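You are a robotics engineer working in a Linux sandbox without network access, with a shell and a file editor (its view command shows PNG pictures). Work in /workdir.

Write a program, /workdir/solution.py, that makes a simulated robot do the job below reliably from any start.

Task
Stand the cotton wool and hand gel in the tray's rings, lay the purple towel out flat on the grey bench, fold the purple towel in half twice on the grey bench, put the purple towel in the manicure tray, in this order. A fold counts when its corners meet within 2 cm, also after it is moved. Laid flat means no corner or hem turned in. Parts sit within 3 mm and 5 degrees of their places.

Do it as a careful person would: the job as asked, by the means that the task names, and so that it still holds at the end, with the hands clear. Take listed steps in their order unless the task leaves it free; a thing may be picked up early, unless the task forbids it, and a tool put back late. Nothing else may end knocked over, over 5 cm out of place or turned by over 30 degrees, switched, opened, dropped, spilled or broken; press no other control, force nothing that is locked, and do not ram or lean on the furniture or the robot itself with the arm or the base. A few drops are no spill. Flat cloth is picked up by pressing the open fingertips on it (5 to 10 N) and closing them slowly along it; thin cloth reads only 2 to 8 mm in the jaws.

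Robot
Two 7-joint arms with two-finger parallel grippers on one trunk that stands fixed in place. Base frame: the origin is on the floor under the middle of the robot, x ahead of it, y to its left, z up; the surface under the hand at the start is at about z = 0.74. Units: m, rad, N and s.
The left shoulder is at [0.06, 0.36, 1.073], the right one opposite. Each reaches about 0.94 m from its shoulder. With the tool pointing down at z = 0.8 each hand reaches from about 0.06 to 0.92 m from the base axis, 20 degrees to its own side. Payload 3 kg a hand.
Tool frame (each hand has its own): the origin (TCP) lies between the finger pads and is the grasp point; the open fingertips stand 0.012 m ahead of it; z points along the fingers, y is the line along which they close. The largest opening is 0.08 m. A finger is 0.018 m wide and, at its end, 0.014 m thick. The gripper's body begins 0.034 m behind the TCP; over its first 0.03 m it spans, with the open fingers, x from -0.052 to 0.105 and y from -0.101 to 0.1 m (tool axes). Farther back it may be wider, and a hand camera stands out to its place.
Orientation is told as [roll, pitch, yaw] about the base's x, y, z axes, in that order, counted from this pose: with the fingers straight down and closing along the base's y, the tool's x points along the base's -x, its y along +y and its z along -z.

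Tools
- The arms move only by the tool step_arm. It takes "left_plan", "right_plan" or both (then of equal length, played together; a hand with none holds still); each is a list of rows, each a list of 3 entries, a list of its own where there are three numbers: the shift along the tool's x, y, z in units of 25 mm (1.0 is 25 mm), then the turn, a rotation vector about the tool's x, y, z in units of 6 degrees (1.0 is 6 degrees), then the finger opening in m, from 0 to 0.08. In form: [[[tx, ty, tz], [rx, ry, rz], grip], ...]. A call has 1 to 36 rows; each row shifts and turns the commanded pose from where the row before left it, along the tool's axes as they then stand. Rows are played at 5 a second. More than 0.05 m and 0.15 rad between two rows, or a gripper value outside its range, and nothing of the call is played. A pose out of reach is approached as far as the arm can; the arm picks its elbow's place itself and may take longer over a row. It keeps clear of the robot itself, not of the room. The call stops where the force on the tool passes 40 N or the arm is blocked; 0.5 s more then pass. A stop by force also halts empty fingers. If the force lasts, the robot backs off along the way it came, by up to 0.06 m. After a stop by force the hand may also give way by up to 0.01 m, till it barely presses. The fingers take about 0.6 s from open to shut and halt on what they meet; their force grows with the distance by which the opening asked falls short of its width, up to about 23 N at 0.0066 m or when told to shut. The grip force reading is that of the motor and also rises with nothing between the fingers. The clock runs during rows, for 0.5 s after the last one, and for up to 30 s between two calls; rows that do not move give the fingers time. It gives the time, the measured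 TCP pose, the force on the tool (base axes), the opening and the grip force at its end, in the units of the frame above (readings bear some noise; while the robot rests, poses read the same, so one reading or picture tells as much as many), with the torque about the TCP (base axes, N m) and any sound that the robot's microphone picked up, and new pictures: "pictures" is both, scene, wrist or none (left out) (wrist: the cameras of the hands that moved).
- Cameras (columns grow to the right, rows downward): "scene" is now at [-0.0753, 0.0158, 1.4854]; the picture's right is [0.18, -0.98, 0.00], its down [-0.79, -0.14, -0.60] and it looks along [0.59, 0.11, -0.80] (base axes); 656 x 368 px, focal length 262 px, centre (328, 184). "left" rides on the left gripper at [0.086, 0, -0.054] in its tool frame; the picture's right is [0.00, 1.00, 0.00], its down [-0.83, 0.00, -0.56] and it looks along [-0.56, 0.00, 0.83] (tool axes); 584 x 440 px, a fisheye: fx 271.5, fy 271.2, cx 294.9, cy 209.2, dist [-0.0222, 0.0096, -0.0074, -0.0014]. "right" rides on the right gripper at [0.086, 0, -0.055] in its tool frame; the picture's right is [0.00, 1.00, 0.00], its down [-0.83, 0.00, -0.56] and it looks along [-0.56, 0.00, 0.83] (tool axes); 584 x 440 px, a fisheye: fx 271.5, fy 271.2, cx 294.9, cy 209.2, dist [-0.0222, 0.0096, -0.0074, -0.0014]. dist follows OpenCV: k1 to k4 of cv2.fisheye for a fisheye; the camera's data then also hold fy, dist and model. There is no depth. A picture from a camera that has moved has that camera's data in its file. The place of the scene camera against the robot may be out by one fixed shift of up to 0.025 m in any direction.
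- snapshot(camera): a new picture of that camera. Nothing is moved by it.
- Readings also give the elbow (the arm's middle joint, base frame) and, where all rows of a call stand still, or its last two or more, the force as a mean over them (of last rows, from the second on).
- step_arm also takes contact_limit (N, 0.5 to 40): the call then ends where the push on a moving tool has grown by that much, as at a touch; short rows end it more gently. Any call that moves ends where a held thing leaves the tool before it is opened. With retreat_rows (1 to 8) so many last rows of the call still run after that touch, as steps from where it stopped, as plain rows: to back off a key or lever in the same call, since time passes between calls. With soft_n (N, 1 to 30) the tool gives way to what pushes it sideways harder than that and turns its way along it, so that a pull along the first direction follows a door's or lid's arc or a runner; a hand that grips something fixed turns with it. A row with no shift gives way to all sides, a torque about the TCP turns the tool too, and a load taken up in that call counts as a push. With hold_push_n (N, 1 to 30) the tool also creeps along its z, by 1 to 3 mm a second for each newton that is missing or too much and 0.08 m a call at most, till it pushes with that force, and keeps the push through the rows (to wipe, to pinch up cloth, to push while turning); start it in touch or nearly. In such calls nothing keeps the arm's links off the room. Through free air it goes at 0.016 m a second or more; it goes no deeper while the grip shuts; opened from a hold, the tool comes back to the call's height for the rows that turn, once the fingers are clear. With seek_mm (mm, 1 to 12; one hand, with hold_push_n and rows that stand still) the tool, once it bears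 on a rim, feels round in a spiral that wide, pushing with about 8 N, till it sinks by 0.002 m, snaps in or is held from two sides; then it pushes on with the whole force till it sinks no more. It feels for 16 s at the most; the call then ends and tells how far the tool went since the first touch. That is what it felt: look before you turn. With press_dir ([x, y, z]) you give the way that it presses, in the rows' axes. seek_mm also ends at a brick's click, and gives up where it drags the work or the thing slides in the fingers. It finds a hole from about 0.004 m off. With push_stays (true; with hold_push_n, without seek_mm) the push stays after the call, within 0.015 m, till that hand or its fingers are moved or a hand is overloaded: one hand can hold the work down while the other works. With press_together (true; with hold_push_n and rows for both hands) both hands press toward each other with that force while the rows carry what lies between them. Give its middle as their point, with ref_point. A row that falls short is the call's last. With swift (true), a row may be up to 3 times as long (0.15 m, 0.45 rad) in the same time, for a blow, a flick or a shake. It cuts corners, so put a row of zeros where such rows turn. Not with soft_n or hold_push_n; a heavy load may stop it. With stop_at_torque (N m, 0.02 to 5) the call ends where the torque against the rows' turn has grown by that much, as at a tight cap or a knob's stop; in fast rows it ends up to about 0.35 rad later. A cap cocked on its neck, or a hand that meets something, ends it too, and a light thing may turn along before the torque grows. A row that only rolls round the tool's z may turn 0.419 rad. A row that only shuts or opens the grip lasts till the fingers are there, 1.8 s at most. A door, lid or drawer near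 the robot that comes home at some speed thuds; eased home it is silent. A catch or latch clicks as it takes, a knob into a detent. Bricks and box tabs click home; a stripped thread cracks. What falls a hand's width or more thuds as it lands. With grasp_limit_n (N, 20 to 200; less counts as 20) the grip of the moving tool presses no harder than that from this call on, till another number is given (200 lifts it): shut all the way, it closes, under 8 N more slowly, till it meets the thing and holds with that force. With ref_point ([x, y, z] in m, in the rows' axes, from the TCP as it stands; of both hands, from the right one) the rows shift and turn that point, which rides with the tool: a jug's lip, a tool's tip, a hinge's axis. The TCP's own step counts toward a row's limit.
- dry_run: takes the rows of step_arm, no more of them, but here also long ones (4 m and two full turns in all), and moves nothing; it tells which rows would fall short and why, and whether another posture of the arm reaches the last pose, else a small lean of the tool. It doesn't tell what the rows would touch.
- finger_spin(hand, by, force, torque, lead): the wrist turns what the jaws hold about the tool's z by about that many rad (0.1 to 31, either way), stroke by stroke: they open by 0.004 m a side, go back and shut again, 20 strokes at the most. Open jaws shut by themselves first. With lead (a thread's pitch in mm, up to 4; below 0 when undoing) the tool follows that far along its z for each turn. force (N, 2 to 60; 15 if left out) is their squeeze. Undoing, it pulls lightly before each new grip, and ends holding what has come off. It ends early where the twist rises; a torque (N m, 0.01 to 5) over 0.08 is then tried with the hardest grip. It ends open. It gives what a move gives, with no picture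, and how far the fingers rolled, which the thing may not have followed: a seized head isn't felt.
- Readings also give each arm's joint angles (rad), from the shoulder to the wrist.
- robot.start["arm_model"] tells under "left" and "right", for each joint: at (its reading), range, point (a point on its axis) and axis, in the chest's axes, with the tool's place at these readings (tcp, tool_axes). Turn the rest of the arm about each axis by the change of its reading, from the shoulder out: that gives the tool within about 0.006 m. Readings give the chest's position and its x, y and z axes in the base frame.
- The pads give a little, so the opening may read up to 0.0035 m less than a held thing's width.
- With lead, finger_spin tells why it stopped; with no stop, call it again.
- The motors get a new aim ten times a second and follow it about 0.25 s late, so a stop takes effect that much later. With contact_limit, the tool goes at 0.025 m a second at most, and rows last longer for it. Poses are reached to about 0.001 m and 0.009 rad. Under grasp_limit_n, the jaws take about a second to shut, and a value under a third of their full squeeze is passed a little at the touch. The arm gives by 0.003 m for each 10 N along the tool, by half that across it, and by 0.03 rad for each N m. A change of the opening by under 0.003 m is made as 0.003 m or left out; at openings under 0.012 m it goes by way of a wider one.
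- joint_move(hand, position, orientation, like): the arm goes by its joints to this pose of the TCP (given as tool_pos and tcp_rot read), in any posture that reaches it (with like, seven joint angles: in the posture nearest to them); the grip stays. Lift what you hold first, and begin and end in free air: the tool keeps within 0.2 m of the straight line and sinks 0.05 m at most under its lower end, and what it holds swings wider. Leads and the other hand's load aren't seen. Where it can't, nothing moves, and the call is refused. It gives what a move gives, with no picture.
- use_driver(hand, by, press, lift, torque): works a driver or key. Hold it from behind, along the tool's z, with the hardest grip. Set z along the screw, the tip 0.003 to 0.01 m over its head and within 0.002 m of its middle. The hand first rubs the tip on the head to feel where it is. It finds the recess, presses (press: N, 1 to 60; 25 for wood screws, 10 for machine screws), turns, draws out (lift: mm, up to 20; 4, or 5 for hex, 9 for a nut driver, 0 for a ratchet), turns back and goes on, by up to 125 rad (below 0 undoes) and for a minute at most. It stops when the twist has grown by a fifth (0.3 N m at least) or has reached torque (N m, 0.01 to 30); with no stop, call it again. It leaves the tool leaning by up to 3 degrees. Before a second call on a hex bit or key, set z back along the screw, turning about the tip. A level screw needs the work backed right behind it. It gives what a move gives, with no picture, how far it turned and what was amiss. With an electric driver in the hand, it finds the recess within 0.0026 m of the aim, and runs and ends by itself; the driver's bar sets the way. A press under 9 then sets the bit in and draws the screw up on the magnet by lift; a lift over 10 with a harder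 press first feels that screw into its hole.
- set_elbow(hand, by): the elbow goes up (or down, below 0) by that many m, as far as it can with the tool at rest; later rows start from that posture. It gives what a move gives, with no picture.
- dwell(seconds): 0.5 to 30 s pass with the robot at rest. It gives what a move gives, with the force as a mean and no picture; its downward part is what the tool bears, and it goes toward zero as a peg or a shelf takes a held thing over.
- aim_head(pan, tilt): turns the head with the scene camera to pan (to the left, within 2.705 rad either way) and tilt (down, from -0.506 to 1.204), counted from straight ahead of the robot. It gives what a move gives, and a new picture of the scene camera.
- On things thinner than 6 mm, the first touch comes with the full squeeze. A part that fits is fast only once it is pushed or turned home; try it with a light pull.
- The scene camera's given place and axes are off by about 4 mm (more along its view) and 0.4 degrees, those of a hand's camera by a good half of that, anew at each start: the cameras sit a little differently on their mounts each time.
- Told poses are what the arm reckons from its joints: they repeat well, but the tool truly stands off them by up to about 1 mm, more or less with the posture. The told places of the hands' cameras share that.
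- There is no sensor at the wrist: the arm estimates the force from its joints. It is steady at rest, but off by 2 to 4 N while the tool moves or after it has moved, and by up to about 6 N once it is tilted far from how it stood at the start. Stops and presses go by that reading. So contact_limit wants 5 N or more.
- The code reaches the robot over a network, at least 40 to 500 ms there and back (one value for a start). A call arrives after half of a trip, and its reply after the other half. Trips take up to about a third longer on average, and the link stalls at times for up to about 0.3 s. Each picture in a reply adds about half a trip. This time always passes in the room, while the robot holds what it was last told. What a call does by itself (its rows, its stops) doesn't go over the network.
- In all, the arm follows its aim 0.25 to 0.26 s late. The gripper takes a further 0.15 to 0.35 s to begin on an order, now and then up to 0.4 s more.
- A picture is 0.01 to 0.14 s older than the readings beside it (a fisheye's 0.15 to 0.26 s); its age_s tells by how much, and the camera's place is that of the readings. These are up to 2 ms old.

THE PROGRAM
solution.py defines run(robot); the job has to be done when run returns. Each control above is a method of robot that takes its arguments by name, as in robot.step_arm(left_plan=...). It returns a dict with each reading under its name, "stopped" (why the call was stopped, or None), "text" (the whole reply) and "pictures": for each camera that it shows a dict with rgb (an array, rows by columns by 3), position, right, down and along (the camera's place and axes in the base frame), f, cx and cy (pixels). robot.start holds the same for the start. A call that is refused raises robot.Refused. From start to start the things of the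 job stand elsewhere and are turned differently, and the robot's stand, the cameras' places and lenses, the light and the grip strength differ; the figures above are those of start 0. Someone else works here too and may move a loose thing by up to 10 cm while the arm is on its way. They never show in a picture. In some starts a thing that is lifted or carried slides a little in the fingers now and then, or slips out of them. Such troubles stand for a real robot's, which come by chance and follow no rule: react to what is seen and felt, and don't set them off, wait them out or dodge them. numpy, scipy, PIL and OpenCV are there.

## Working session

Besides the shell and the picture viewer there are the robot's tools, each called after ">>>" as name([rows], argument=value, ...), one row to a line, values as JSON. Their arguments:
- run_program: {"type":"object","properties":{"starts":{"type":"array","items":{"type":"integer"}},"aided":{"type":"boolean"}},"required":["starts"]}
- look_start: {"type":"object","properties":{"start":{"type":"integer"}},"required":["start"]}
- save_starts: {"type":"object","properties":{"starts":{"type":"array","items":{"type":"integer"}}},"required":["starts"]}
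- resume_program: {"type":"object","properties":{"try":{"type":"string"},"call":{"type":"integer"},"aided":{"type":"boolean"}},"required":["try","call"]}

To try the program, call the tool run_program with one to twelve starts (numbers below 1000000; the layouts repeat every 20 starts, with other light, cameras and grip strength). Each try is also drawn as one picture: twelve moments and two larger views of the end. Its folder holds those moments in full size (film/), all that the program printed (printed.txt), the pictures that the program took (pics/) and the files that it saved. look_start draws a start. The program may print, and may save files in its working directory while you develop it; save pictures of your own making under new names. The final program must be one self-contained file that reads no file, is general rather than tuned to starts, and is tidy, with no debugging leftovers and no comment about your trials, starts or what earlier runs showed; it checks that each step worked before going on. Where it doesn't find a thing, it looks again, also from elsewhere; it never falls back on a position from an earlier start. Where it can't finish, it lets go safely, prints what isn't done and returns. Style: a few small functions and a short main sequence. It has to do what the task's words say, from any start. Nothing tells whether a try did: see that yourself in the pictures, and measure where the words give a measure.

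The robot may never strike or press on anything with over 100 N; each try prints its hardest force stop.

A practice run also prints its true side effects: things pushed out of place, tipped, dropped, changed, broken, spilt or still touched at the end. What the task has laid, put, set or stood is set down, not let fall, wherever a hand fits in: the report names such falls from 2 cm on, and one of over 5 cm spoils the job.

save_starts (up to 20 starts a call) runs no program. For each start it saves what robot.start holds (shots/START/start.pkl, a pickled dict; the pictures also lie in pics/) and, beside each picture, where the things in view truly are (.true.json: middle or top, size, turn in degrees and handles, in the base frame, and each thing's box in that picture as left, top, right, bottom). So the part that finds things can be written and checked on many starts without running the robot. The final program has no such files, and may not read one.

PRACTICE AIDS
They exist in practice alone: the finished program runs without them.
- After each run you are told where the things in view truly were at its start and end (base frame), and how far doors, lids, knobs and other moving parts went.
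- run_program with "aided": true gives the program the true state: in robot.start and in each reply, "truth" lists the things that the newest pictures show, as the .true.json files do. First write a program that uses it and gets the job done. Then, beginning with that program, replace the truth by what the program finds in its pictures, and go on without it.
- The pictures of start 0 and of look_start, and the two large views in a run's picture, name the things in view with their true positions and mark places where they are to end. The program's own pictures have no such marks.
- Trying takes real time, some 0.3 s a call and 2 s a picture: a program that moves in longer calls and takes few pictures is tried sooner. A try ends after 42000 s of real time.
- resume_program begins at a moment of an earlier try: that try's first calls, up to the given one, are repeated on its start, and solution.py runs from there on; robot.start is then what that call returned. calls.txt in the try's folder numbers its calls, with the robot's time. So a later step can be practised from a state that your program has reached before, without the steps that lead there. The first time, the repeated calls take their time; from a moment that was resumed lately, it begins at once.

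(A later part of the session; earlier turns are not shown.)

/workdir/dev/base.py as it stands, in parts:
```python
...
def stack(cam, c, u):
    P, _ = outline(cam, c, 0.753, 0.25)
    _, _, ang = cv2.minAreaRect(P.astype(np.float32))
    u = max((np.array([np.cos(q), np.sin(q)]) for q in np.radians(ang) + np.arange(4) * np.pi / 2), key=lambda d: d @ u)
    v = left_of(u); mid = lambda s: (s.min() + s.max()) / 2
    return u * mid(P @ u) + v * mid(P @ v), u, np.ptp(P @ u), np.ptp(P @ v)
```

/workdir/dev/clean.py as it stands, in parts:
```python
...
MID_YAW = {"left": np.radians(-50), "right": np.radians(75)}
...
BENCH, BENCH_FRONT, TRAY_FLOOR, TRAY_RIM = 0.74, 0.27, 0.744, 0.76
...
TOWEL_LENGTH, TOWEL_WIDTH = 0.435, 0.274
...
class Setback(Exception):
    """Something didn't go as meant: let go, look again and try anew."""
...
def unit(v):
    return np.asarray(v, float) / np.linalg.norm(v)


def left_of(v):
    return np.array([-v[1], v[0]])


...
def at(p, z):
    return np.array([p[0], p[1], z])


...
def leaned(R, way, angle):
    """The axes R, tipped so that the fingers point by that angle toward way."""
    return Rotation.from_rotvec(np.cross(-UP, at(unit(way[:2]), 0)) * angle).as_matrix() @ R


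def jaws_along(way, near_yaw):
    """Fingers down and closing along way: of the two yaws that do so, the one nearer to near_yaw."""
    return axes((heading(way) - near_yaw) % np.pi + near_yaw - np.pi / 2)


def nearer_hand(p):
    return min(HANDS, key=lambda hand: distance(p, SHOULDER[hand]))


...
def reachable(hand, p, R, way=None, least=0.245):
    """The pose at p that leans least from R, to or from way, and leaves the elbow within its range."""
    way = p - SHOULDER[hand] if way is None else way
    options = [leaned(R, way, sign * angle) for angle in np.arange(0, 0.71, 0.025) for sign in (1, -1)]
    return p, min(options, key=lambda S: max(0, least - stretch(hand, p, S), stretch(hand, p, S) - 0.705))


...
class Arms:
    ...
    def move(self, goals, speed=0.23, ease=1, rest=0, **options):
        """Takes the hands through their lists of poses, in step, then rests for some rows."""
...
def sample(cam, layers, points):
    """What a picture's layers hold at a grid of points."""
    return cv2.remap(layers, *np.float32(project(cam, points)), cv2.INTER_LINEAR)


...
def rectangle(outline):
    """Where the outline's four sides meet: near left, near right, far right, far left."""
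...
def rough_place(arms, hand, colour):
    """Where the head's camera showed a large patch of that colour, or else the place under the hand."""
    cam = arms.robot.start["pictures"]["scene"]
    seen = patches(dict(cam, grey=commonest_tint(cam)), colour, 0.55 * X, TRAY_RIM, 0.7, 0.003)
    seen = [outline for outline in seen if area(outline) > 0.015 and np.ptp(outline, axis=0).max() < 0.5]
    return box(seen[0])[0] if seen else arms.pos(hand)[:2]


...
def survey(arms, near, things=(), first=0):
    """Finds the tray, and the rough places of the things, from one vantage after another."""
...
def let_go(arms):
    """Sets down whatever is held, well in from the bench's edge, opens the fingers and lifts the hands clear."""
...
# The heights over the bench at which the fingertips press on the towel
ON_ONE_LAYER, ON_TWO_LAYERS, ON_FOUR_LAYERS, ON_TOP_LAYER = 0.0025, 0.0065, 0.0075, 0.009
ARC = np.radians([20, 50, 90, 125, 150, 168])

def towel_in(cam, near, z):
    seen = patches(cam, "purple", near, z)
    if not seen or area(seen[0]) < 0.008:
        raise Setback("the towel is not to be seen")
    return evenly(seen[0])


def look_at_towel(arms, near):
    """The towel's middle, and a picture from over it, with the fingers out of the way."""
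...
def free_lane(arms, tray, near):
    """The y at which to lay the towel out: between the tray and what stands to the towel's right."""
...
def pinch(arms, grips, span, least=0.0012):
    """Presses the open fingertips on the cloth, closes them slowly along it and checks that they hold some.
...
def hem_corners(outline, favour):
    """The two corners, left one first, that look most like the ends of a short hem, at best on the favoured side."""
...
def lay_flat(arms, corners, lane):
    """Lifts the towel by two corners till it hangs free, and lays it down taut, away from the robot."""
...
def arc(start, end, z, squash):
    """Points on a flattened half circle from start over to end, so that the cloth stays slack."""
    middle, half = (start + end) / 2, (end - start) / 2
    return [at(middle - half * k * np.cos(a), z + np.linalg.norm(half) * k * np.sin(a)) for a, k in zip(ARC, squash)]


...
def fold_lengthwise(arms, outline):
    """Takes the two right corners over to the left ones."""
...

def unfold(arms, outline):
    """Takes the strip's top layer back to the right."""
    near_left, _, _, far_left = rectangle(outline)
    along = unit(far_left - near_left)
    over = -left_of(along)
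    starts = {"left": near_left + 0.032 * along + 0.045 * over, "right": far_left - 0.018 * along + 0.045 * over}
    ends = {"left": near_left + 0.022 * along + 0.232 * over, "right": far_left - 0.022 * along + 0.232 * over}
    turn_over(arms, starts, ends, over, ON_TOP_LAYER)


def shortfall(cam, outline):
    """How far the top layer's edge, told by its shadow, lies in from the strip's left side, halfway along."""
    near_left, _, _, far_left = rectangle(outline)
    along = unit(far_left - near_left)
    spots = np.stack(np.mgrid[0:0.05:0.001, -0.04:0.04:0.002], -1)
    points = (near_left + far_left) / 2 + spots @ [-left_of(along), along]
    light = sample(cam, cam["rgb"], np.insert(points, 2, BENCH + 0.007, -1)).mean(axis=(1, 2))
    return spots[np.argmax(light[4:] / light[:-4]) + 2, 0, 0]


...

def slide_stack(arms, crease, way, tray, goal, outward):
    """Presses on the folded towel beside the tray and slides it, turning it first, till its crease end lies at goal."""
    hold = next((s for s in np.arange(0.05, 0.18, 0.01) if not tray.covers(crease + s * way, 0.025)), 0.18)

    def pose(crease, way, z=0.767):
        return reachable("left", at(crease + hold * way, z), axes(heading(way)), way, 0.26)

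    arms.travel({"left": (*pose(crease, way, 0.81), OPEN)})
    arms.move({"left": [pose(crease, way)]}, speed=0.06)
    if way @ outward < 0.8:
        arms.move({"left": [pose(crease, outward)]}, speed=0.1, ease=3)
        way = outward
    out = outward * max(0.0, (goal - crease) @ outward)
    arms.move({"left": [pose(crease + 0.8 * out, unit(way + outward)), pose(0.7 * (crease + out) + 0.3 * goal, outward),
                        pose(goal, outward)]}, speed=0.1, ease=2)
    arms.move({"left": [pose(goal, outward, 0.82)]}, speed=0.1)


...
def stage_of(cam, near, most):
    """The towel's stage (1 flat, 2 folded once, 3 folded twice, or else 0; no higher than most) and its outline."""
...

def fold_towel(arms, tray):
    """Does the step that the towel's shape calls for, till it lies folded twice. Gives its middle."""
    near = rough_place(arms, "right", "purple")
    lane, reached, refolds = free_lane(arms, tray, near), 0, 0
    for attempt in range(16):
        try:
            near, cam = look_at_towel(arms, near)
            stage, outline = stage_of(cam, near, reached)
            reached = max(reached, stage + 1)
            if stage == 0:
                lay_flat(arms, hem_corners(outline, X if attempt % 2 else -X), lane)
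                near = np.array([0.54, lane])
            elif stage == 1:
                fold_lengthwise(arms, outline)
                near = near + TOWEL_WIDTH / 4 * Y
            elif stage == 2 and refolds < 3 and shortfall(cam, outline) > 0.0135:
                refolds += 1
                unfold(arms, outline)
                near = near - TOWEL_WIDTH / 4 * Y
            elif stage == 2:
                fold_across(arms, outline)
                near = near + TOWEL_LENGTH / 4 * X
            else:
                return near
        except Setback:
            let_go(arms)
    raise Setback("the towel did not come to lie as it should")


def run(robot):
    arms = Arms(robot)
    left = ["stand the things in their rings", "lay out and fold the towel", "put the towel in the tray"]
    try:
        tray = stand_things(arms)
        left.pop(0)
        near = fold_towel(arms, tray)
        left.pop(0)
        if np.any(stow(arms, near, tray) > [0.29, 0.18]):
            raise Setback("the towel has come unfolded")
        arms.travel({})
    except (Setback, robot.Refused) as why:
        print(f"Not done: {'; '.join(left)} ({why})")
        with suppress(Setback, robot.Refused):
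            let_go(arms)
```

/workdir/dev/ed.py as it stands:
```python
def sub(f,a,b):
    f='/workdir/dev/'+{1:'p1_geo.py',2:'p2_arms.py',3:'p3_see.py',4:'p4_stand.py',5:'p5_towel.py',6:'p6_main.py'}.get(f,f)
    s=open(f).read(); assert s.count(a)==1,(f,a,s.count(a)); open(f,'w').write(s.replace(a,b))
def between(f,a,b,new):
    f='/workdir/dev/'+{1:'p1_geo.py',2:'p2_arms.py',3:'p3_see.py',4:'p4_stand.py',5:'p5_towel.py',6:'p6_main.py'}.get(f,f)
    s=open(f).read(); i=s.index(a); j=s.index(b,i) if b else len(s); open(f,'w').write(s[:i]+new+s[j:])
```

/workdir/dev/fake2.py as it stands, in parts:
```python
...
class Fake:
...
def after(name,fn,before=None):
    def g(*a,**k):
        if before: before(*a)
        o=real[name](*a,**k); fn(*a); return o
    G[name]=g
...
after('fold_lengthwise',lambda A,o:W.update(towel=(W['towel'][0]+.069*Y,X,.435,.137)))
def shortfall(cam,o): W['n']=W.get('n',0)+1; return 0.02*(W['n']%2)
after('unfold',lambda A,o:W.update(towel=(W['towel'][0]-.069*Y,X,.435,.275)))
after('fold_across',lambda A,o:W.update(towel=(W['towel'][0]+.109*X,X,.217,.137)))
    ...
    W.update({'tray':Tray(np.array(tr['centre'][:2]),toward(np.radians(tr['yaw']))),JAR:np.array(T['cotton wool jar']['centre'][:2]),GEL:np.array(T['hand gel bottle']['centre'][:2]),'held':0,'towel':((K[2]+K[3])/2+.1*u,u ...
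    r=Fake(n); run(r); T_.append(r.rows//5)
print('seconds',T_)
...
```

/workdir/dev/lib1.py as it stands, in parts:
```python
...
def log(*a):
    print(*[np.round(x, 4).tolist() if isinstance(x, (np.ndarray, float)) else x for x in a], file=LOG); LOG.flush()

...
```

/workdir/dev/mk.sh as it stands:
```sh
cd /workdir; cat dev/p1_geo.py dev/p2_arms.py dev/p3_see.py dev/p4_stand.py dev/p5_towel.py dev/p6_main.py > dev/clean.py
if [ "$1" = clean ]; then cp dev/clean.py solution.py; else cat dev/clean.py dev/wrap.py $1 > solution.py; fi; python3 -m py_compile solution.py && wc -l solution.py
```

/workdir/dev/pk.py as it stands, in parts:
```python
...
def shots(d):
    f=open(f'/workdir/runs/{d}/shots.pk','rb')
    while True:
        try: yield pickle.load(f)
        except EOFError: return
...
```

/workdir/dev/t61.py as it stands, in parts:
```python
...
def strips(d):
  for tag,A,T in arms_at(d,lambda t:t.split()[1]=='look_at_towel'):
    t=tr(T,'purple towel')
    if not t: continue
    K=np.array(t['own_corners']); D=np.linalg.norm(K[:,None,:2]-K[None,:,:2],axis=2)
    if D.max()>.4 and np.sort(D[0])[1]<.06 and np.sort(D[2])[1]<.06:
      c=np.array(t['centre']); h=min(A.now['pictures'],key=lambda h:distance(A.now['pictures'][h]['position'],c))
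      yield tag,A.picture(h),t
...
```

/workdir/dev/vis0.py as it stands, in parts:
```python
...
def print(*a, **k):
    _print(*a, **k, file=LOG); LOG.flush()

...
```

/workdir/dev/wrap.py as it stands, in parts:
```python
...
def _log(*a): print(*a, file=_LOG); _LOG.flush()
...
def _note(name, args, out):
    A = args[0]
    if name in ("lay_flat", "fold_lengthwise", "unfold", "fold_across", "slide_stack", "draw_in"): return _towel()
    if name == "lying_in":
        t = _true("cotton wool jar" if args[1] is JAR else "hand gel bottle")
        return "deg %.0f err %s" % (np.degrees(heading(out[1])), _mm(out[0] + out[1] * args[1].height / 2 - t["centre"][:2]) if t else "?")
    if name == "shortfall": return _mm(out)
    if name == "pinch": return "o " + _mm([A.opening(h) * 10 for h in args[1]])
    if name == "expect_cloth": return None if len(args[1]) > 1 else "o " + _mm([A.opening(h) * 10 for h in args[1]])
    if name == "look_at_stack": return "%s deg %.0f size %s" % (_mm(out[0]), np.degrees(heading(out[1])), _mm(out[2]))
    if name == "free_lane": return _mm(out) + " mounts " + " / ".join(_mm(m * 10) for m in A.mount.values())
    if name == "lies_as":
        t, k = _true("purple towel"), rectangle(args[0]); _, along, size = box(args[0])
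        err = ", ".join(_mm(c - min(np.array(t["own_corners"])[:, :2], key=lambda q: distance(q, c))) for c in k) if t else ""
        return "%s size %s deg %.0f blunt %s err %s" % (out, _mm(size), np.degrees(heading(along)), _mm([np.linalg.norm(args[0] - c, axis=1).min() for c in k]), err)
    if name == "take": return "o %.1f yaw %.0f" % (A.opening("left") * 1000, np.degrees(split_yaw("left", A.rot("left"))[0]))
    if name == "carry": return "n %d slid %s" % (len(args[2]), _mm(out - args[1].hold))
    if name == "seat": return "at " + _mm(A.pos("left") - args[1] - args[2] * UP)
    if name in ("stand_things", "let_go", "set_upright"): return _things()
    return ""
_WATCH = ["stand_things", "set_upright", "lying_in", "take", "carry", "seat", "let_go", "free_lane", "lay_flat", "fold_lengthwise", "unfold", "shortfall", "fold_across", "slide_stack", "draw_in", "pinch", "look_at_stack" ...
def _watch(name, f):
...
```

```bash
cd /workdir; python3 - <<'E'
exec(open('/workdir/dev/ed.py').read())
between(5,'def shortfall','def slide_stack','''def turn_end(arms, start, end, height, lean, low, span=0.048):
    """Pinches the strip's end at start, takes it over to end, and lets go with the tool as high as low."""
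    way = unit(end - start)
    hand = nearer_hand(max(start, end, key=lambda p: p[0]))
    R = jaws_along(way, MID_YAW[hand])
    pinch(arms, {hand: (at(start, BENCH + height), leaned(R, way, lean), at(way, lean))}, span, 0.005)
    marks = zip([*arc(start, end, 0.765, (0.95, 0.87, 0.88, 0.94, 0.98, 1)), at(end, low)], (1, 0.8, 0.4, 0, 0, 0, 0))
    arms.move({hand: [reachable(hand, p, leaned(R, way, k * lean), X, 0.24) for p, k in marks]}, speed=0.14, ease=2)
    arms.move({hand: [(*reachable(hand, at(end + 0.012 * way, low), R, X, 0.24), 0.04)]}, speed=0.02, rest=1)
    brush = [(0.07, low), (0.082, 0.803), (0.02, 0.9)]
    arms.move({hand: [reachable(hand, at(end + s * way, z), R, X) for s, z in brush]}, speed=0.08)


def fold_across(arms, outline):
    """Takes the strip's near end over to its far end."""
    _, near_crease, far_crease, _ = rectangle(outline)
    along = unit(far_crease - near_crease)
    line = near_crease + 0.075 * left_of(along)
    ahead, aside = ((outline - line) @ way for way in (along, left_of(along)))
    edge = line + ahead[np.abs(aside) < 0.01].min() * along
    turn_end(arms, edge + 0.04 * along, edge + (TOWEL_LENGTH - 0.049) * along, ON_TWO_LAYERS, 0.1, 0.778)


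def unfold_across(arms, outline, short):
    """Takes the upper two layers back toward the robot. The top one ends that far short."""
    near_left, _, _, far_left = rectangle(outline)
    along = unit(far_left - near_left)
    edge, depth = far_left - 0.05 * left_of(along), np.clip(short + 0.025, 0.042, 0.07)
    turn_end(arms, edge - depth * along, edge - (TOWEL_LENGTH - depth) * along, ON_UPPER_HALF, 0, 0.768, depth + 0.008)


def shortfall(cam, outline, stage):
    """How far the top layer, told by its shadow, ends short of the side to which it was last folded."""
    near_left, _, far_right, far_left = rectangle(outline)
    side = unit((near_left if stage == 2 else far_right) - far_left)
    start, inward = far_left + (TOWEL_LENGTH / 2 if stage == 2 else 0.03) * side, left_of(side) * (-1) ** stage
    spots = np.stack(np.mgrid[0:0.05:0.001, -0.015:0.015:0.001], -1)
    points = np.insert(start + spots @ [inward, side], 2, BENCH + 0.001 + 0.003 * stage, -1)
    light = np.log(sample(cam, cam["rgb"], points).mean(axis=(1, 2)))
    rise = light[4:] - light[:-4]
    steps = np.flatnonzero((rise == maximum_filter1d(rise, 7)) & (rise > 0.08))
    return spots[steps.max(initial=0) + 2, 0, 0]


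''')
sub(5,'def unfold(arms, outline):','def unfold_lengthwise(arms, outline):')
between(5,'ON_ONE_LAYER, ON_TWO','ARC = np','''ON_ONE_LAYER, ON_TWO_LAYERS, ON_FOUR_LAYERS, ON_TOP_LAYER, ON_UPPER_HALF = 0.0025, 0.0065, 0.0075, 0.009, 0.0155
''')
between(6,'def fold_towel','def run(','''def fold_towel(arms, tray):
    """Does the step that the towel's shape calls for, till it lies folded twice. Gives its middle.

    A fold whose top layer has fallen short is undone, to be made anew.
    """
    near = rough_place(arms, "right", "purple")
    lane, reached, refolds = free_lane(arms, tray, near), 0, 0
    for attempt in range(20):
        try:
            near, cam = look_at_towel(arms, near)
            stage, outline = stage_of(cam, near, reached)
            reached = min(3, max(reached, stage + 1))
            short = shortfall(cam, outline, stage) if stage > 1 and refolds < 5 else 0
            if stage == 0:
                lay_flat(arms, hem_corners(outline, X if attempt % 2 else -X), lane)
                near = np.array([0.54, lane])
            elif stage == 1:
                fold_lengthwise(arms, outline)
                near = near + TOWEL_WIDTH / 4 * Y
            elif stage == 2 and short > 0.0135:
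                refolds += 1
                unfold_lengthwise(arms, outline)
                near = near - TOWEL_WIDTH / 4 * Y
            elif stage == 2:
                fold_across(arms, outline)
                near = near + TOWEL_LENGTH / 4 * X
            elif short > 0.0155:
                refolds += 1
                unfold_across(arms, outline, short)
                near = near - TOWEL_LENGTH / 4 * X
            else:
                return near
        except Setback:
            let_go(arms)
    raise Setback("the towel did not come to lie as it should")


''')
sub('wrap.py','"fold_lengthwise", "unfold", "fold_across", "slide_stack", "draw_in"): return','"fold_lengthwise", "unfold_lengthwise", "unfold_across", "fold_across", "slide_stack", "draw_in"): return')
sub('wrap.py','"fold_lengthwise", "unfold", "shortfall"','"fold_lengthwise", "unfold_lengthwise", "unfold_across", "shortfall"')
sub('fake2.py',"def shortfall(cam,o): W['n']=W.get('n',0)+1; return 0.02*(W['n']%2)","def shortfall(cam,o,st): W[st]=W.get(st,0)+1; return 0.02*(W[st]==1)\nafter('unfold_across',lambda A,o,s:W.update(towel=(W['towel'][0]-.109*X,X,.435,.137)))")
sub('fake2.py',"after('unfold',","after('unfold_lengthwise',")
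sub('fake2.py',"    r=Fake(n);","    W[2]=W[3]=0; r=Fake(n);")
E
sh dev/mk.sh; awk 'length>120' dev/clean.py; python3 dev/fake2.py | tail
cat > dev/t69.py <<'E'
import sys,glob,os,pickle
__name__='x'
exec(open('/workdir/dev/t61.py').read())
def old(cam, outline):
    near_left, _, _, far_left = rectangle(outline); along = unit(far_left - near_left)
    spots = np.stack(np.mgrid[0:0.05:0.001, -0.04:0.04:0.002], -1)
    light = sample(cam, cam["rgb"], np.insert((near_left + far_left) / 2 + spots @ [-left_of(along), along], 2, BENCH + 0.007, -1)).mean(axis=(1, 2))
    return spots[np.argmax(light[4:] / light[:-4]) + 2, 0, 0]
n=0
for d in sorted(glob.glob('/workdir/runs/0[234]*')):
    d=os.path.basename(d)
    if not '029'<=d[:3] or d[:3] in('032','040','044') or not os.path.exists(f'/workdir/runs/{d}/shots.pk'): continue
    for tag,cam,t in strips(d):
        o=towel_in(cam,np.array(t['centre'][:2]),BENCH+.007); a,b=old(cam,o),shortfall(cam,o,2); n+=1
        if abs(a-b)>.0025: print(d,tag.split()[0],round(a*1000),round(b*1000))
print(n)
I=pickle.load(open('/tmp/items.pk','rb'))
print([(n,t if t!=t else int(t),round(1000*shortfall(cam,o,3))) for n,t,r,cam,o in I if shortfall(cam,o,3)>.0155 or t>=18])
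E
python3 dev/t69.py | sed 's/np.int64//g; s/np.float64//g'
```

```text
995 solution.py
seconds [275, 252, 274, 258, 249, 266, 247, 253, 252, 251, 249, 251, 249, 246, 253, 252, 250, 274, 252, 249]
('turn_over', 'left') 2 ['2:d0.690-0.718 y69..70', '14:d0.234-0.571 y-48..43']
('pinch', 'right') 3 ['3:d0.708-0.711 y149..149', '14:d0.711-0.714 y145..145', '14:d0.701-0.712 y146..147']
213
[('030:242:64', 18, 12), ('031:254:58', 22, 17), ('033:303:58', 24, 21), ('033:305:64', 21, 17), ('038:323:29', 16, 18), ('038:323:45', 18, 16), ('038:323:77', 17, 16), ('038:327:45', 18, 13), ('038:330:29', 20, 14), ('038:330:45', 21, 2), ('039:335:45', 18, 15), ('039:345:29', 18, 12), ('043:382:47', 14, 16), ('1012', nan, 34), ('1013', nan, 17)]
```

```bash
cd /workdir; cat > dev/x11.py <<'E'
# practice: no standing; the first try of the second fold is spoilt on purpose in one of three ways
def stand_things(arms):
    _S["k"] = int(round(sum(arms.robot.start["left_tool_pos"]) * 1e4)) % 3
    return survey(arms, rough_place(arms, "left", "pink"))[0]
_short, _turn, _pinch = shortfall, turn_end, pinch
def shortfall(cam, outline, stage):
    v = _short(cam, outline, stage)
    if stage == 3 and not _S.get("undone"): _S["undone"] = True; return max(v, 0.016)
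    return v
def turn_end(arms, start, end, height, lean, low, span=0.048):
    global pinch
    if not _S.get("spoilt"):
        _S["spoilt"] = True; _log("SPOIL", _S["k"])
        if _S["k"] == 0: end = end - 0.02 * unit(end - start)
        else: height, lean = (0.0095, 0.0) if _S["k"] == 1 else (0.0075, 0.0); pinch = lambda a, g, s, least=0: _pinch(a, g, s)
    try: _turn(arms, start, end, height, lean, low, span)
    finally: pinch = _pinch
E
sh dev/mk.sh dev/x11.py
```

```text
1012 solution.py
```

>>> run_program(starts=[384,385,386,387,388,392,393,414,402], aided=true)

```text
start 384: the program ran to its end; ended at 178 s after 69 calls; force stops 3, the hardest at 46 N; side effects: none; picture: runs/045_start384/film.png
truly, at the start (base frame, m): manicure tray middle [0.477, 0.251, 0.75], turned -93.0 degrees; cotton wool jar middle [0.539, 0.506, 0.774], turned -76.0 degrees; hand gel bottle middle [0.425, 0.469, 0.784], turned -102.0 degrees; purple towel middle [0.506, -0.053, 0.761], its own corners [[0.56, -0.017, 0.743], [0.492, 0.046, 0.743], [0.395, 0.026, 0.748], [0.457, -0.232, 0.75]], 33% lying open; grey bench top [0.647, -0.31, 0.74], turned 90.0 degrees; manicure tray top [0.475, 0.207, 0.744], turned 87.0 degrees; green lacquer bottle middle [0.676, -0.39, 0.774], turned -90.0 degrees; yellow powder jar middle [0.611, -0.39, 0.761], turned -90.0 degrees; red lacquer bottle middle [0.741, -0.39, 0.774], turned -90.0 degrees; black powder jar middle [0.546, -0.39, 0.761], turned -90.0 degrees; orange lacquer bottle middle [0.676, -0.455, 0.774], turned -90.0 degrees; beige powder jar middle [0.611, -0.455, 0.761], turned -90.0 degrees; blue lacquer bottle middle [0.741, -0.455, 0.774], turned -90.0 degrees; purple powder jar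 middle [0.546, -0.455, 0.761], turned -90.0 degrees; stepped side middle [0.639, -0.519, 0.801], turned -90.0 degrees
truly, at the end (base frame, m): manicure tray middle [0.477, 0.251, 0.75], turned -93.0 degrees; cotton wool jar middle [0.539, 0.506, 0.774], turned -76.0 degrees; hand gel bottle middle [0.425, 0.469, 0.784], turned -102.0 degrees; purple towel middle [0.618, -0.03, 0.752], its own corners [[0.747, 0.015, 0.755], [0.535, -0.079, 0.774], [0.74, 0.036, 0.743], [0.743, 0.036, 0.76]], 29% lying open; grey bench top [0.647, -0.31, 0.74], turned 90.0 degrees; manicure tray top [0.475, 0.207, 0.744], turned 87.0 degrees
Not done: lay out and fold the towel; put the towel in the tray (the towel did not come to lie as it should)

start 385: the program ran to its end; ended at 195 s after 66 calls; force stops 0; side effects: none; picture: runs/045_start385/film.png
truly, at the start (base frame, m): manicure tray middle [0.454, 0.253, 0.75], turned -174.0 degrees; cotton wool jar middle [0.509, 0.51, 0.774], turned -90.0 degrees; hand gel bottle middle [0.419, 0.483, 0.784], turned -100.0 degrees; purple towel middle [0.456, -0.128, 0.76], its own corners [[0.514, -0.091, 0.743], [0.459, -0.02, 0.743], [0.356, -0.043, 0.744], [0.396, -0.303, 0.752]], 34% lying open; grey bench top [0.647, -0.31, 0.74], turned 90.0 degrees; manicure tray top [0.41, 0.248, 0.744], turned 6.0 degrees; yellow powder jar middle [0.611, -0.39, 0.761], turned -90.0 degrees; green lacquer bottle middle [0.676, -0.39, 0.774], turned -90.0 degrees; black powder jar middle [0.546, -0.39, 0.761], turned -90.0 degrees; red lacquer bottle middle [0.741, -0.39, 0.774], turned -90.0 degrees; beige powder jar middle [0.611, -0.455, 0.761], turned -90.0 degrees; orange lacquer bottle middle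 [0.676, -0.455, 0.774], turned -90.0 degrees; purple powder jar middle [0.546, -0.455, 0.761], turned -90.0 degrees; blue lacquer bottle middle [0.741, -0.455, 0.774], turned -90.0 degrees; stepped side middle [0.639, -0.519, 0.801], turned -90.0 degrees; slotted block middle [0.639, -0.545, 0.748], turned -90.0 degrees
truly, at the end (base frame, m): manicure tray middle [0.454, 0.253, 0.75], turned -174.0 degrees; cotton wool jar middle [0.509, 0.51, 0.774], turned -90.0 degrees; hand gel bottle middle [0.419, 0.483, 0.784], turned -100.0 degrees; purple towel middle [0.409, 0.251, 0.756], its own corners [[0.485, 0.15, 0.761], [0.488, 0.163, 0.767], [0.491, 0.16, 0.747], [0.487, 0.155, 0.755]], 26% lying open; grey bench top [0.647, -0.31, 0.74], turned 90.0 degrees; manicure tray top [0.41, 0.248, 0.744], turned 6.0 degrees; purple powder jar middle [0.546, -0.455, 0.761], turned -90.0 degrees; black powder jar middle [0.546, -0.39, 0.761], turned -90.0 degrees; beige powder jar middle [0.611, -0.455, 0.761], turned -90.0 degrees; stepped side middle [0.639, -0.519, 0.801], turned -90.0 degrees; yellow powder jar middle [0.611, -0.39, 0.761], turned -90.0 degrees; stepped side middle [0.639, -0.571, 0.801], turned -90.0 degrees; slotted block middle [0.639, -0.545, 0.748], turned -90.0 degrees; orange lacquer bottle middle [0.676, -0.455, 0.774], turned -90.0 degrees; silver glitter pot middle [0.551, -0.665, 0.753], turned -90.0 degrees; green lacquer bottle middle [0.676, -0.39, 0.774], turned -90.0 degrees

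start 386: the program ran to its end; ended at 334 s after 122 calls; force stops 0; side effects: none; picture: runs/045_start386/film.png
truly, at the start (base frame, m): manicure tray middle [0.557, 0.162, 0.75], turned -89.0 degrees; cotton wool jar middle [0.534, 0.401, 0.774], turned -88.0 degrees; hand gel bottle middle [0.409, 0.373, 0.784], turned -86.0 degrees; purple towel middle [0.527, -0.268, 0.761], its own corners [[0.584, -0.23, 0.743], [0.516, -0.168, 0.743], [0.412, -0.191, 0.761], [0.474, -0.444, 0.753]], 33% lying open; grey bench top [0.647, -0.41, 0.74], turned 90.0 degrees; manicure tray top [0.557, 0.119, 0.744], turned 91.0 degrees; black powder jar middle [0.546, -0.49, 0.761], turned -90.0 degrees; yellow powder jar middle [0.611, -0.49, 0.761], turned -90.0 degrees; green lacquer bottle middle [0.676, -0.49, 0.774], turned -90.0 degrees; purple powder jar middle [0.546, -0.555, 0.761], turned -90.0 degrees; beige powder jar middle [0.611, -0.555, 0.761], turned -90.0 degrees; red lacquer bottle middle [0.741, -0.49, 0.774], turned -90.0 degrees; orange lacquer bottle middle [0.676, -0.555, 0.774], turned -90.0 degrees
truly, at the end (base frame, m): manicure tray middle [0.557, 0.162, 0.75], turned -89.0 degrees; cotton wool jar middle [0.534, 0.401, 0.774], turned -88.0 degrees; hand gel bottle middle [0.409, 0.373, 0.784], turned -86.0 degrees; purple towel middle [0.628, -0.125, 0.752], its own corners [[0.757, -0.079, 0.753], [0.546, -0.173, 0.773], [0.745, -0.055, 0.743], [0.754, -0.062, 0.76]], 29% lying open; grey bench top [0.647, -0.41, 0.74], turned 90.0 degrees; manicure tray top [0.557, 0.119, 0.744], turned 91.0 degrees
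Not done: lay out and fold the towel; put the towel in the tray (the towel did not come to lie as it should)

start 387: the program ran to its end; ended at 611 s after 192 calls; force stops 0; side effects: none; picture: runs/045_start387/film.png
truly, at the start (base frame, m): manicure tray middle [0.534, 0.255, 0.75], turned -101.0 degrees; cotton wool jar middle [0.536, 0.497, 0.774], turned -87.0 degrees; hand gel bottle middle [0.429, 0.493, 0.784], turned -103.0 degrees; purple towel middle [0.536, -0.093, 0.761], its own corners [[0.589, -0.059, 0.743], [0.521, 0.012, 0.743], [0.431, -0.01, 0.744], [0.477, -0.269, 0.753]], 36% lying open; grey bench top [0.647, -0.31, 0.74], turned 90.0 degrees; manicure tray top [0.526, 0.212, 0.744], turned 79.0 degrees; green lacquer bottle middle [0.676, -0.39, 0.774], turned -90.0 degrees; yellow powder jar middle [0.611, -0.39, 0.761], turned -90.0 degrees; black powder jar middle [0.546, -0.39, 0.761], turned -90.0 degrees; red lacquer bottle middle [0.741, -0.39, 0.774], turned -90.0 degrees; orange lacquer bottle middle [0.676, -0.455, 0.774], turned -90.0 degrees; beige powder jar middle [0.611, -0.455, 0.761], turned -90.0 degrees; purple powder jar middle [0.546, -0.455, 0.761], turned -90.0 degrees; blue lacquer bottle middle [0.741, -0.455, 0.774], turned -90.0 degrees; stepped side middle [0.639, -0.519, 0.801], turned -90.0 degrees
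truly, at the end (base frame, m): manicure tray middle [0.534, 0.255, 0.75], turned -101.0 degrees; cotton wool jar middle [0.536, 0.497, 0.774], turned -87.0 degrees; hand gel bottle middle [0.429, 0.493, 0.784], turned -103.0 degrees; purple towel middle [0.585, -0.11, 0.748], its own corners [[0.498, 0.111, 0.745], [0.751, 0.005, 0.743], [0.743, -0.249, 0.748], [0.543, -0.301, 0.743]], 72% lying open; grey bench top [0.647, -0.31, 0.74], turned 90.0 degrees; manicure tray top [0.526, 0.212, 0.744], turned 79.0 degrees; red lacquer bottle middle [0.741, -0.39, 0.774], turned -90.0 degrees; green lacquer bottle middle [0.676, -0.39, 0.774], turned -90.0 degrees; yellow powder jar middle [0.611, -0.39, 0.761], turned -90.0 degrees; blue lacquer bottle middle [0.741, -0.455, 0.774], turned -90.0 degrees; orange lacquer bottle middle [0.676, -0.455, 0.774], turned -90.0 degrees; black powder jar middle [0.546, -0.39, 0.761], turned -90.0 degrees; beige powder jar middle [0.611, -0.455, 0.761], turned -90.0 degrees; purple powder jar middle [0.546, -0.455, 0.761], turned -90.0 degrees; stepped side middle [0.639, -0.519, 0.801], turned -90.0 degrees; rack nut middle [0.771, -0.52, 0.746], turned -90.0 degrees
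Not done: lay out and fold the towel; put the towel in the tray (the towel did not come to lie as it should)

start 388: the program ran to its end; ended at 134 s after 63 calls; force stops 0; side effects: none; picture: runs/045_start388/film.png
truly, at the start (base frame, m): manicure tray middle [0.497, 0.242, 0.75], turned -81.0 degrees; cotton wool jar middle [0.497, 0.507, 0.774], turned -90.0 degrees; hand gel bottle middle [0.431, 0.455, 0.784], turned -81.0 degrees; purple towel middle [0.455, -0.073, 0.763], its own corners [[0.521, -0.054, 0.743], [0.478, 0.028, 0.743], [0.355, 0.023, 0.745], [0.354, -0.227, 0.753]], 34% lying open; grey bench top [0.647, -0.31, 0.74], turned 90.0 degrees; manicure tray top [0.504, 0.199, 0.744], turned 99.0 degrees; black powder jar middle [0.546, -0.39, 0.761], turned -90.0 degrees; yellow powder jar middle [0.611, -0.39, 0.761], turned -90.0 degrees; green lacquer bottle middle [0.676, -0.39, 0.774], turned -90.0 degrees; purple powder jar middle [0.546, -0.455, 0.761], turned -90.0 degrees; beige powder jar middle [0.611, -0.455, 0.761], turned -90.0 degrees; red lacquer bottle middle [0.741, -0.39, 0.774], turned -90.0 degrees; orange lacquer bottle middle [0.676, -0.455, 0.774], turned -90.0 degrees
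truly, at the end (base frame, m): manicure tray middle [0.497, 0.242, 0.75], turned -81.0 degrees; cotton wool jar middle [0.497, 0.507, 0.774], turned -90.0 degrees; hand gel bottle middle [0.431, 0.455, 0.784], turned -81.0 degrees; purple towel middle [0.621, -0.054, 0.753], its own corners [[0.753, -0.003, 0.758], [0.563, 0.008, 0.76], [0.741, 0.016, 0.743], [0.748, 0.013, 0.762]], 30% lying open; grey bench top [0.647, -0.31, 0.74], turned 90.0 degrees; manicure tray top [0.504, 0.199, 0.744], turned 99.0 degrees
Not done: lay out and fold the towel; put the towel in the tray (the towel did not come to lie as it should)

start 392: the program ran to its end; ended at 530 s after 192 calls; force stops 1, the hardest at 43 N; side effects: none; picture: runs/045_start392/film.png
truly, at the start (base frame, m): manicure tray middle [0.466, 0.263, 0.75], turned -83.0 degrees; cotton wool jar middle [0.49, 0.48, 0.774], turned -67.0 degrees; hand gel bottle middle [0.403, 0.467, 0.784], turned -74.0 degrees; purple towel middle [0.503, -0.045, 0.762], its own corners [[0.567, -0.014, 0.743], [0.517, 0.06, 0.743], [0.391, 0.034, 0.75], [0.421, -0.201, 0.753]], 31% lying open; grey bench top [0.647, -0.31, 0.74], turned 90.0 degrees; manicure tray top [0.471, 0.22, 0.744], turned 97.0 degrees; yellow powder jar middle [0.611, -0.39, 0.761], turned -90.0 degrees; black powder jar middle [0.546, -0.39, 0.761], turned -90.0 degrees; green lacquer bottle middle [0.676, -0.39, 0.774], turned -90.0 degrees; red lacquer bottle middle [0.741, -0.39, 0.774], turned -90.0 degrees
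truly, at the end (base frame, m): manicure tray middle [0.466, 0.263, 0.75], turned -83.0 degrees; cotton wool jar middle [0.49, 0.48, 0.774], turned -67.0 degrees; hand gel bottle middle [0.403, 0.467, 0.784], turned -74.0 degrees; purple towel middle [0.61, -0.116, 0.752], its own corners [[0.737, 0.033, 0.743], [0.497, -0.074, 0.76], [0.5, -0.322, 0.744], [0.753, -0.229, 0.748]], 58% lying open; grey bench top [0.647, -0.31, 0.74], turned 90.0 degrees; manicure tray top [0.471, 0.22, 0.744], turned 97.0 degrees; red lacquer bottle middle [0.741, -0.39, 0.774], turned -90.0 degrees; green lacquer bottle middle [0.676, -0.39, 0.774], turned -90.0 degrees; yellow powder jar middle [0.611, -0.39, 0.761], turned -90.0 degrees; blue lacquer bottle middle [0.741, -0.455, 0.774], turned -90.0 degrees; orange lacquer bottle middle [0.676, -0.455, 0.774], turned -90.0 degrees; black powder jar middle [0.546, -0.39, 0.761], turned -90.0 degrees; beige powder jar middle [0.611, -0.455, 0.761], turned -90.0 degrees; purple powder jar middle [0.546, -0.455, 0.761], turned -90.0 degrees; stepped side middle [0.639, -0.519, 0.801], turned -90.0 degrees; rack nut middle [0.771, -0.52, 0.746], turned -90.0 degrees
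Not done: lay out and fold the towel; put the towel in the tray (the towel did not come to lie as it should)

start 393: the program ran to its end; ended at 150 s after 68 calls; force stops 0; side effects: none; picture: runs/045_start393/film.png
truly, at the start (base frame, m): manicure tray middle [0.433, 0.147, 0.75], turned -92.0 degrees; cotton wool jar middle [0.545, 0.399, 0.774], turned -103.0 degrees; hand gel bottle middle [0.41, 0.385, 0.784], turned -84.0 degrees; purple towel middle [0.547, -0.261, 0.76], its own corners [[0.598, -0.215, 0.743], [0.527, -0.156, 0.743], [0.436, -0.192, 0.76], [0.516, -0.443, 0.753]], 33% lying open; grey bench top [0.647, -0.41, 0.74], turned 90.0 degrees; manicure tray top [0.432, 0.104, 0.744], turned 88.0 degrees; green lacquer bottle middle [0.676, -0.49, 0.774], turned -90.0 degrees; yellow powder jar middle [0.611, -0.49, 0.761], turned -90.0 degrees; black powder jar middle [0.546, -0.49, 0.761], turned -90.0 degrees; red lacquer bottle middle [0.741, -0.49, 0.774], turned -90.0 degrees; orange lacquer bottle middle [0.676, -0.555, 0.774], turned -90.0 degrees; beige powder jar middle [0.611, -0.555, 0.761], turned -90.0 degrees; purple powder jar middle [0.546, -0.555, 0.761], turned -90.0 degrees; blue lacquer bottle middle [0.741, -0.555, 0.774], turned -90.0 degrees; stepped side middle [0.639, -0.619, 0.801], turned -90.0 degrees
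truly, at the end (base frame, m): manicure tray middle [0.433, 0.147, 0.75], turned -92.0 degrees; cotton wool jar middle [0.545, 0.399, 0.774], turned -103.0 degrees; hand gel bottle middle [0.41, 0.385, 0.784], turned -84.0 degrees; purple towel middle [0.676, -0.131, 0.753], its own corners [[0.807, -0.084, 0.755], [0.594, -0.17, 0.771], [0.796, -0.071, 0.743], [0.802, -0.072, 0.754]], 29% lying open; grey bench top [0.647, -0.41, 0.74], turned 90.0 degrees; manicure tray top [0.432, 0.104, 0.744], turned 88.0 degrees
Not done: lay out and fold the towel; put the towel in the tray (the towel did not come to lie as it should)

start 414: the program ran to its end; ended at 152 s after 63 calls; force stops 0; side effects: none; picture: runs/045_start414/film.png
truly, at the start (base frame, m): manicure tray middle [0.492, 0.364, 0.75], turned -87.0 degrees; cotton wool jar middle [0.52, 0.597, 0.774], turned -116.0 degrees; hand gel bottle middle [0.422, 0.597, 0.784], turned -74.0 degrees; purple towel middle [0.518, 0.023, 0.762], its own corners [[0.58, 0.051, 0.743], [0.525, 0.125, 0.743], [0.426, 0.116, 0.744], [0.433, -0.142, 0.753]], 35% lying open; grey bench top [0.647, -0.21, 0.74], turned 90.0 degrees; manicure tray top [0.494, 0.321, 0.744], turned 93.0 degrees; black powder jar middle [0.546, -0.29, 0.761], turned -90.0 degrees; yellow powder jar middle [0.611, -0.29, 0.761], turned -90.0 degrees; green lacquer bottle middle [0.676, -0.29, 0.774], turned -90.0 degrees; purple powder jar middle [0.546, -0.355, 0.761], turned -90.0 degrees; beige powder jar middle [0.611, -0.355, 0.761], turned -90.0 degrees; red lacquer bottle middle [0.741, -0.29, 0.774], turned -90.0 degrees; orange lacquer bottle middle [0.676, -0.355, 0.774], turned -90.0 degrees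; blue lacquer bottle middle [0.741, -0.355, 0.774], turned -90.0 degrees; stepped side middle [0.639, -0.419, 0.801], turned -90.0 degrees; slotted block middle [0.639, -0.445, 0.748], turned -90.0 degrees
truly, at the end (base frame, m): manicure tray middle [0.492, 0.364, 0.75], turned -87.0 degrees; cotton wool jar middle [0.52, 0.597, 0.774], turned -116.0 degrees; hand gel bottle middle [0.422, 0.597, 0.784], turned -74.0 degrees; purple towel middle [0.628, 0.069, 0.753], its own corners [[0.757, 0.114, 0.758], [0.579, 0.113, 0.759], [0.746, 0.137, 0.743], [0.756, 0.127, 0.757]], 30% lying open; grey bench top [0.647, -0.21, 0.74], turned 90.0 degrees; manicure tray top [0.494, 0.321, 0.744], turned 93.0 degrees; silver glitter pot middle [0.551, -0.565, 0.753], turned -90.0 degrees; purple powder jar middle [0.546, -0.355, 0.761], turned -90.0 degrees; stepped side middle [0.639, -0.471, 0.801], turned -90.0 degrees; stepped side middle [0.639, -0.419, 0.801], turned -90.0 degrees; beige powder jar middle [0.611, -0.355, 0.761], turned -90.0 degrees; gold glitter pot middle [0.551, -0.635, 0.753], turned -90.0 degrees; slotted block middle [0.639, -0.445, 0.748], turned -90.0 degrees; black powder jar middle [0.546, -0.29, 0.761], turned -90.0 degrees; orange lacquer bottle middle [0.676, -0.355, 0.774], turned -90.0 degrees; yellow powder jar middle [0.611, -0.29, 0.761], turned -90.0 degrees
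Not done: lay out and fold the towel; put the towel in the tray (the towel did not come to lie as it should)

start 402: the program ran to its end; ended at 192 s after 64 calls; force stops 0; side effects: none; picture: runs/045_start402/film.png
truly, at the start (base frame, m): manicure tray middle [0.559, 0.149, 0.75], turned -6.0 degrees; cotton wool jar middle [0.524, 0.377, 0.774], turned -89.0 degrees; hand gel bottle middle [0.403, 0.398, 0.784], turned -96.0 degrees; purple towel middle [0.475, -0.217, 0.762], its own corners [[0.537, -0.193, 0.743], [0.488, -0.112, 0.743], [0.378, -0.127, 0.752], [0.401, -0.388, 0.753]], 33% lying open; grey bench top [0.647, -0.41, 0.74], turned 90.0 degrees; manicure tray top [0.602, 0.144, 0.744], turned 174.0 degrees; black powder jar middle [0.546, -0.49, 0.761], turned -90.0 degrees; yellow powder jar middle [0.611, -0.49, 0.761], turned -90.0 degrees; green lacquer bottle middle [0.676, -0.49, 0.774], turned -90.0 degrees; red lacquer bottle middle [0.741, -0.49, 0.774], turned -90.0 degrees; purple powder jar middle [0.546, -0.555, 0.761], turned -90.0 degrees; beige powder jar middle [0.611, -0.555, 0.761], turned -90.0 degrees; orange lacquer bottle middle [0.676, -0.555, 0.774], turned -90.0 degrees; blue lacquer bottle middle [0.741, -0.555, 0.774], turned -90.0 degrees; stepped side middle [0.639, -0.619, 0.801], turned -90.0 degrees; slotted block middle [0.639, -0.645, 0.748], turned -90.0 degrees
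truly, at the end (base frame, m): manicure tray middle [0.559, 0.149, 0.75], turned -6.0 degrees; cotton wool jar middle [0.524, 0.377, 0.774], turned -89.0 degrees; hand gel bottle middle [0.403, 0.398, 0.784], turned -96.0 degrees; purple towel middle [0.598, 0.127, 0.756], its own corners [[0.648, 0.013, 0.759], [0.652, 0.023, 0.767], [0.658, 0.017, 0.747], [0.655, 0.016, 0.755]], 27% lying open; grey bench top [0.647, -0.41, 0.74], turned 90.0 degrees; manicure tray top [0.602, 0.144, 0.744], turned 174.0 degrees; black powder jar middle [0.546, -0.49, 0.761], turned -90.0 degrees; purple powder jar middle [0.546, -0.555, 0.761], turned -90.0 degrees; yellow powder jar middle [0.611, -0.49, 0.761], turned -90.0 degrees; beige powder jar middle [0.611, -0.555, 0.761], turned -90.0 degrees; green lacquer bottle middle [0.676, -0.49, 0.774], turned -90.0 degrees; stepped side middle [0.639, -0.619, 0.801], turned -90.0 degrees; orange lacquer bottle middle [0.676, -0.555, 0.774], turned -90.0 degrees; stepped side middle [0.639, -0.671, 0.801], turned -90.0 degrees; slotted block middle [0.639, -0.645, 0.748], turned -90.0 degrees; red lacquer bottle middle [0.741, -0.49, 0.774], turned -90.0 degrees
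```

```bash
cd /workdir; for d in runs/045_*; do echo "== ${d: -3}: "; sed -n '/SPOIL/,$p' $d/log.txt | grep -v -E "F2|let_go|END" | sed -E 's/^ *[0-9]+ ([0-9]+s )?//; s/ z .*MAX/ MAX/; s/ blunt.*//; s/lies_as/LA/; s/ \| [0-9]+ -?[0-9]+//' | cut -c1-80| uniq | head -16 | tr '\n' ';'; echo; done
```

```text
== 384: 
SPOIL 1;pinch o 43;fold_across open 0.29 top 43 MAX 237 rel -212 -94, -7 21, -4 21;LA False size 268 146 deg -1;LA False size 272 147 deg -1;LA False size 274 148 deg -1;LA False size 268 147 deg -1;LA False size 271 147 deg -1;LA False size 274 149 deg -1;LA False size 269 146 deg -1;LA False size 271 148 deg -1;LA False size 274 149 deg -1;LA False size 269 147 deg -1;LA False size 272 148 deg -1;LA False size 274 149 deg -1;LA False size 269 146 deg -1;
== 385: 
SPOIL 0;pinch o 68;fold_across open 0.27 top 43 MAX 31 rel -12 -3, 10 0, 19 -7;LA True size 233 144 deg 2;shortfall 27;pinch o 54;unfold_across open 0.51 top 30 MAX 442 rel -7 4, 428 20, 435 11;LA False size 450 136 deg 2;LA True size 454 137 deg 2;shortfall 3;pinch o 69;fold_across open 0.27 top 46 MAX 12 rel -12 3, -10 4, -3 -1;LA True size 228 142 deg 2;shortfall 10;look_at_stack 483 -54 deg 3 size 252 142;slide_stack open 0.27 top 46 MAX 14 rel 1 14, 4 11, -1 3;
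== 386: 
SPOIL 2;pinch o 71;fold_across open 0.29 top 42 MAX 235 rel -211 -94, -12 24, -3 17;  REACH 112 look_at_towel ['right hand out of reach, approached as far as the ar;LA False size 268 145 deg -1;LA False size 271 147 deg -1;LA False size 273 148 deg -1;LA False size 268 146 deg -0;LA False size 271 147 deg -1;LA False size 274 148 deg -1;  REACH 116 look_at_towel ['right hand out of reach, approached as far as the ar;LA False size 269 145 deg -1;LA False size 271 147 deg -1;LA False size 273 148 deg -0;LA False size 269 146 deg -1;LA False size 271 147 deg -1;
== 387: 
SPOIL 1;pinch o 43;fold_across open 0.29 top 40 MAX 234 rel -214 -96, -11 15, -6 11;LA False size 267 147 deg -4;LA False size 269 148 deg -4;LA False size 271 149 deg -4;pinch o 47 74;lay_flat open 0.30 top 48 MAX 255 rel -178 178, 5 0, -7 -10;LA False size 141 287 deg 22;LA False size 142 291 deg 22;LA False size 144 293 deg 22;pinch o 66 39;lay_flat open 0.35 top 40 MAX 247 rel -84 233, 59 98, -18 12;LA False size 199 296 deg 18;LA False size 201 299 deg 18;LA False size 203 302 deg 18;
== 388: 
SPOIL 1;pinch o 50;fold_across open 0.30 top 42 MAX 190 rel -190 11, -12 19, -5 16;LA False size 279 136 deg 2;LA False size 282 138 deg 2;LA False size 284 139 deg 2;LA False size 278 136 deg 2;LA False size 281 138 deg 2;LA False size 283 139 deg 2;LA False size 278 136 deg 2;LA False size 280 138 deg 2;LA False size 284 139 deg 2;LA False size 278 136 deg 2;LA False size 281 138 deg 2;LA False size 283 139 deg 2;LA False size 278 136 deg 2;
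== 392: 
SPOIL 1;pinch o 48;fold_across open 0.29 top 43 MAX 248 rel -228 -77, -3 24, -1 25;LA False size 268 145 deg -3;LA False size 270 146 deg -3;LA False size 273 148 deg -3;pinch o 72 36;lay_flat open 0.30 top 47 MAX 245 rel -147 194, 12 15, 5 1;LA False size 167 276 deg 27;LA False size 169 279 deg 27;LA False size 170 282 deg 26;pinch o 79 42;  STOP 62 lay_flat the held thing left the tool;lay_flat SETBACK stopped in row 6 (right hand): the held thing left the tool; th;LA False size 162 282 deg 7;LA False size 163 284 deg 7;
== 393: 
SPOIL 1;pinch o 42;fold_across open 0.29 top 42 MAX 229 rel -213 -86, -11 13, -5 12;LA False size 263 150 deg -4;LA False size 265 152 deg -2;LA False size 268 153 deg -5;  REACH 30 pinch ['left hand out of reach, approached as far as the arm can: row;pinch SETBACK a pose is out of reach;lay_flat SETBACK a pose is out of reach;LA False size 263 149 deg -5;LA False size 266 151 deg -5;LA False size 268 152 deg -5;  STOP 34 pinch the arm was blocked;pinch SETBACK stopped in row 1 (left hand): the arm was blocked; the commanded p;lay_flat SETBACK stopped in row 1 (left hand): the arm was blocked; the commande;LA False size 263 149 deg -5;
== 402: 
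SPOIL 0;pinch o 74;fold_across open 0.27 top 44 MAX 29 rel -7 2, 15 8, 22 3;LA True size 232 146 deg -6;shortfall 23;pinch o 78;unfold_across open 0.52 top 29 MAX 444 rel -15 -2, 420 -39, 427 -48;LA False size 447 137 deg -5;LA True size 451 138 deg -5;shortfall 9;pinch o 67;fold_across open 0.27 top 46 MAX 18 rel -8 4, -14 12, -6 5;LA True size 230 145 deg -6;shortfall 7;look_at_stack 543 -136 deg -6 size 254 145;slide_stack open 0.27 top 44 MAX 17 rel 4 7, 12 13, 6 5;
== 414: 
SPOIL 1;pinch o 45;fold_across open 0.30 top 40 MAX 178 rel -178 -1, -11 23, -1 13;LA False size 273 154 deg -1;LA False size 275 155 deg -1;LA False size 278 156 deg -1;LA False size 274 155 deg -1;LA False size 276 156 deg -1;LA False size 279 158 deg -1;LA False size 274 155 deg -1;LA False size 276 156 deg -1;LA False size 278 157 deg -1;LA False size 274 154 deg -1;LA False size 276 156 deg -1;LA False size 278 157 deg -1;LA False size 274 154 deg -1;
```

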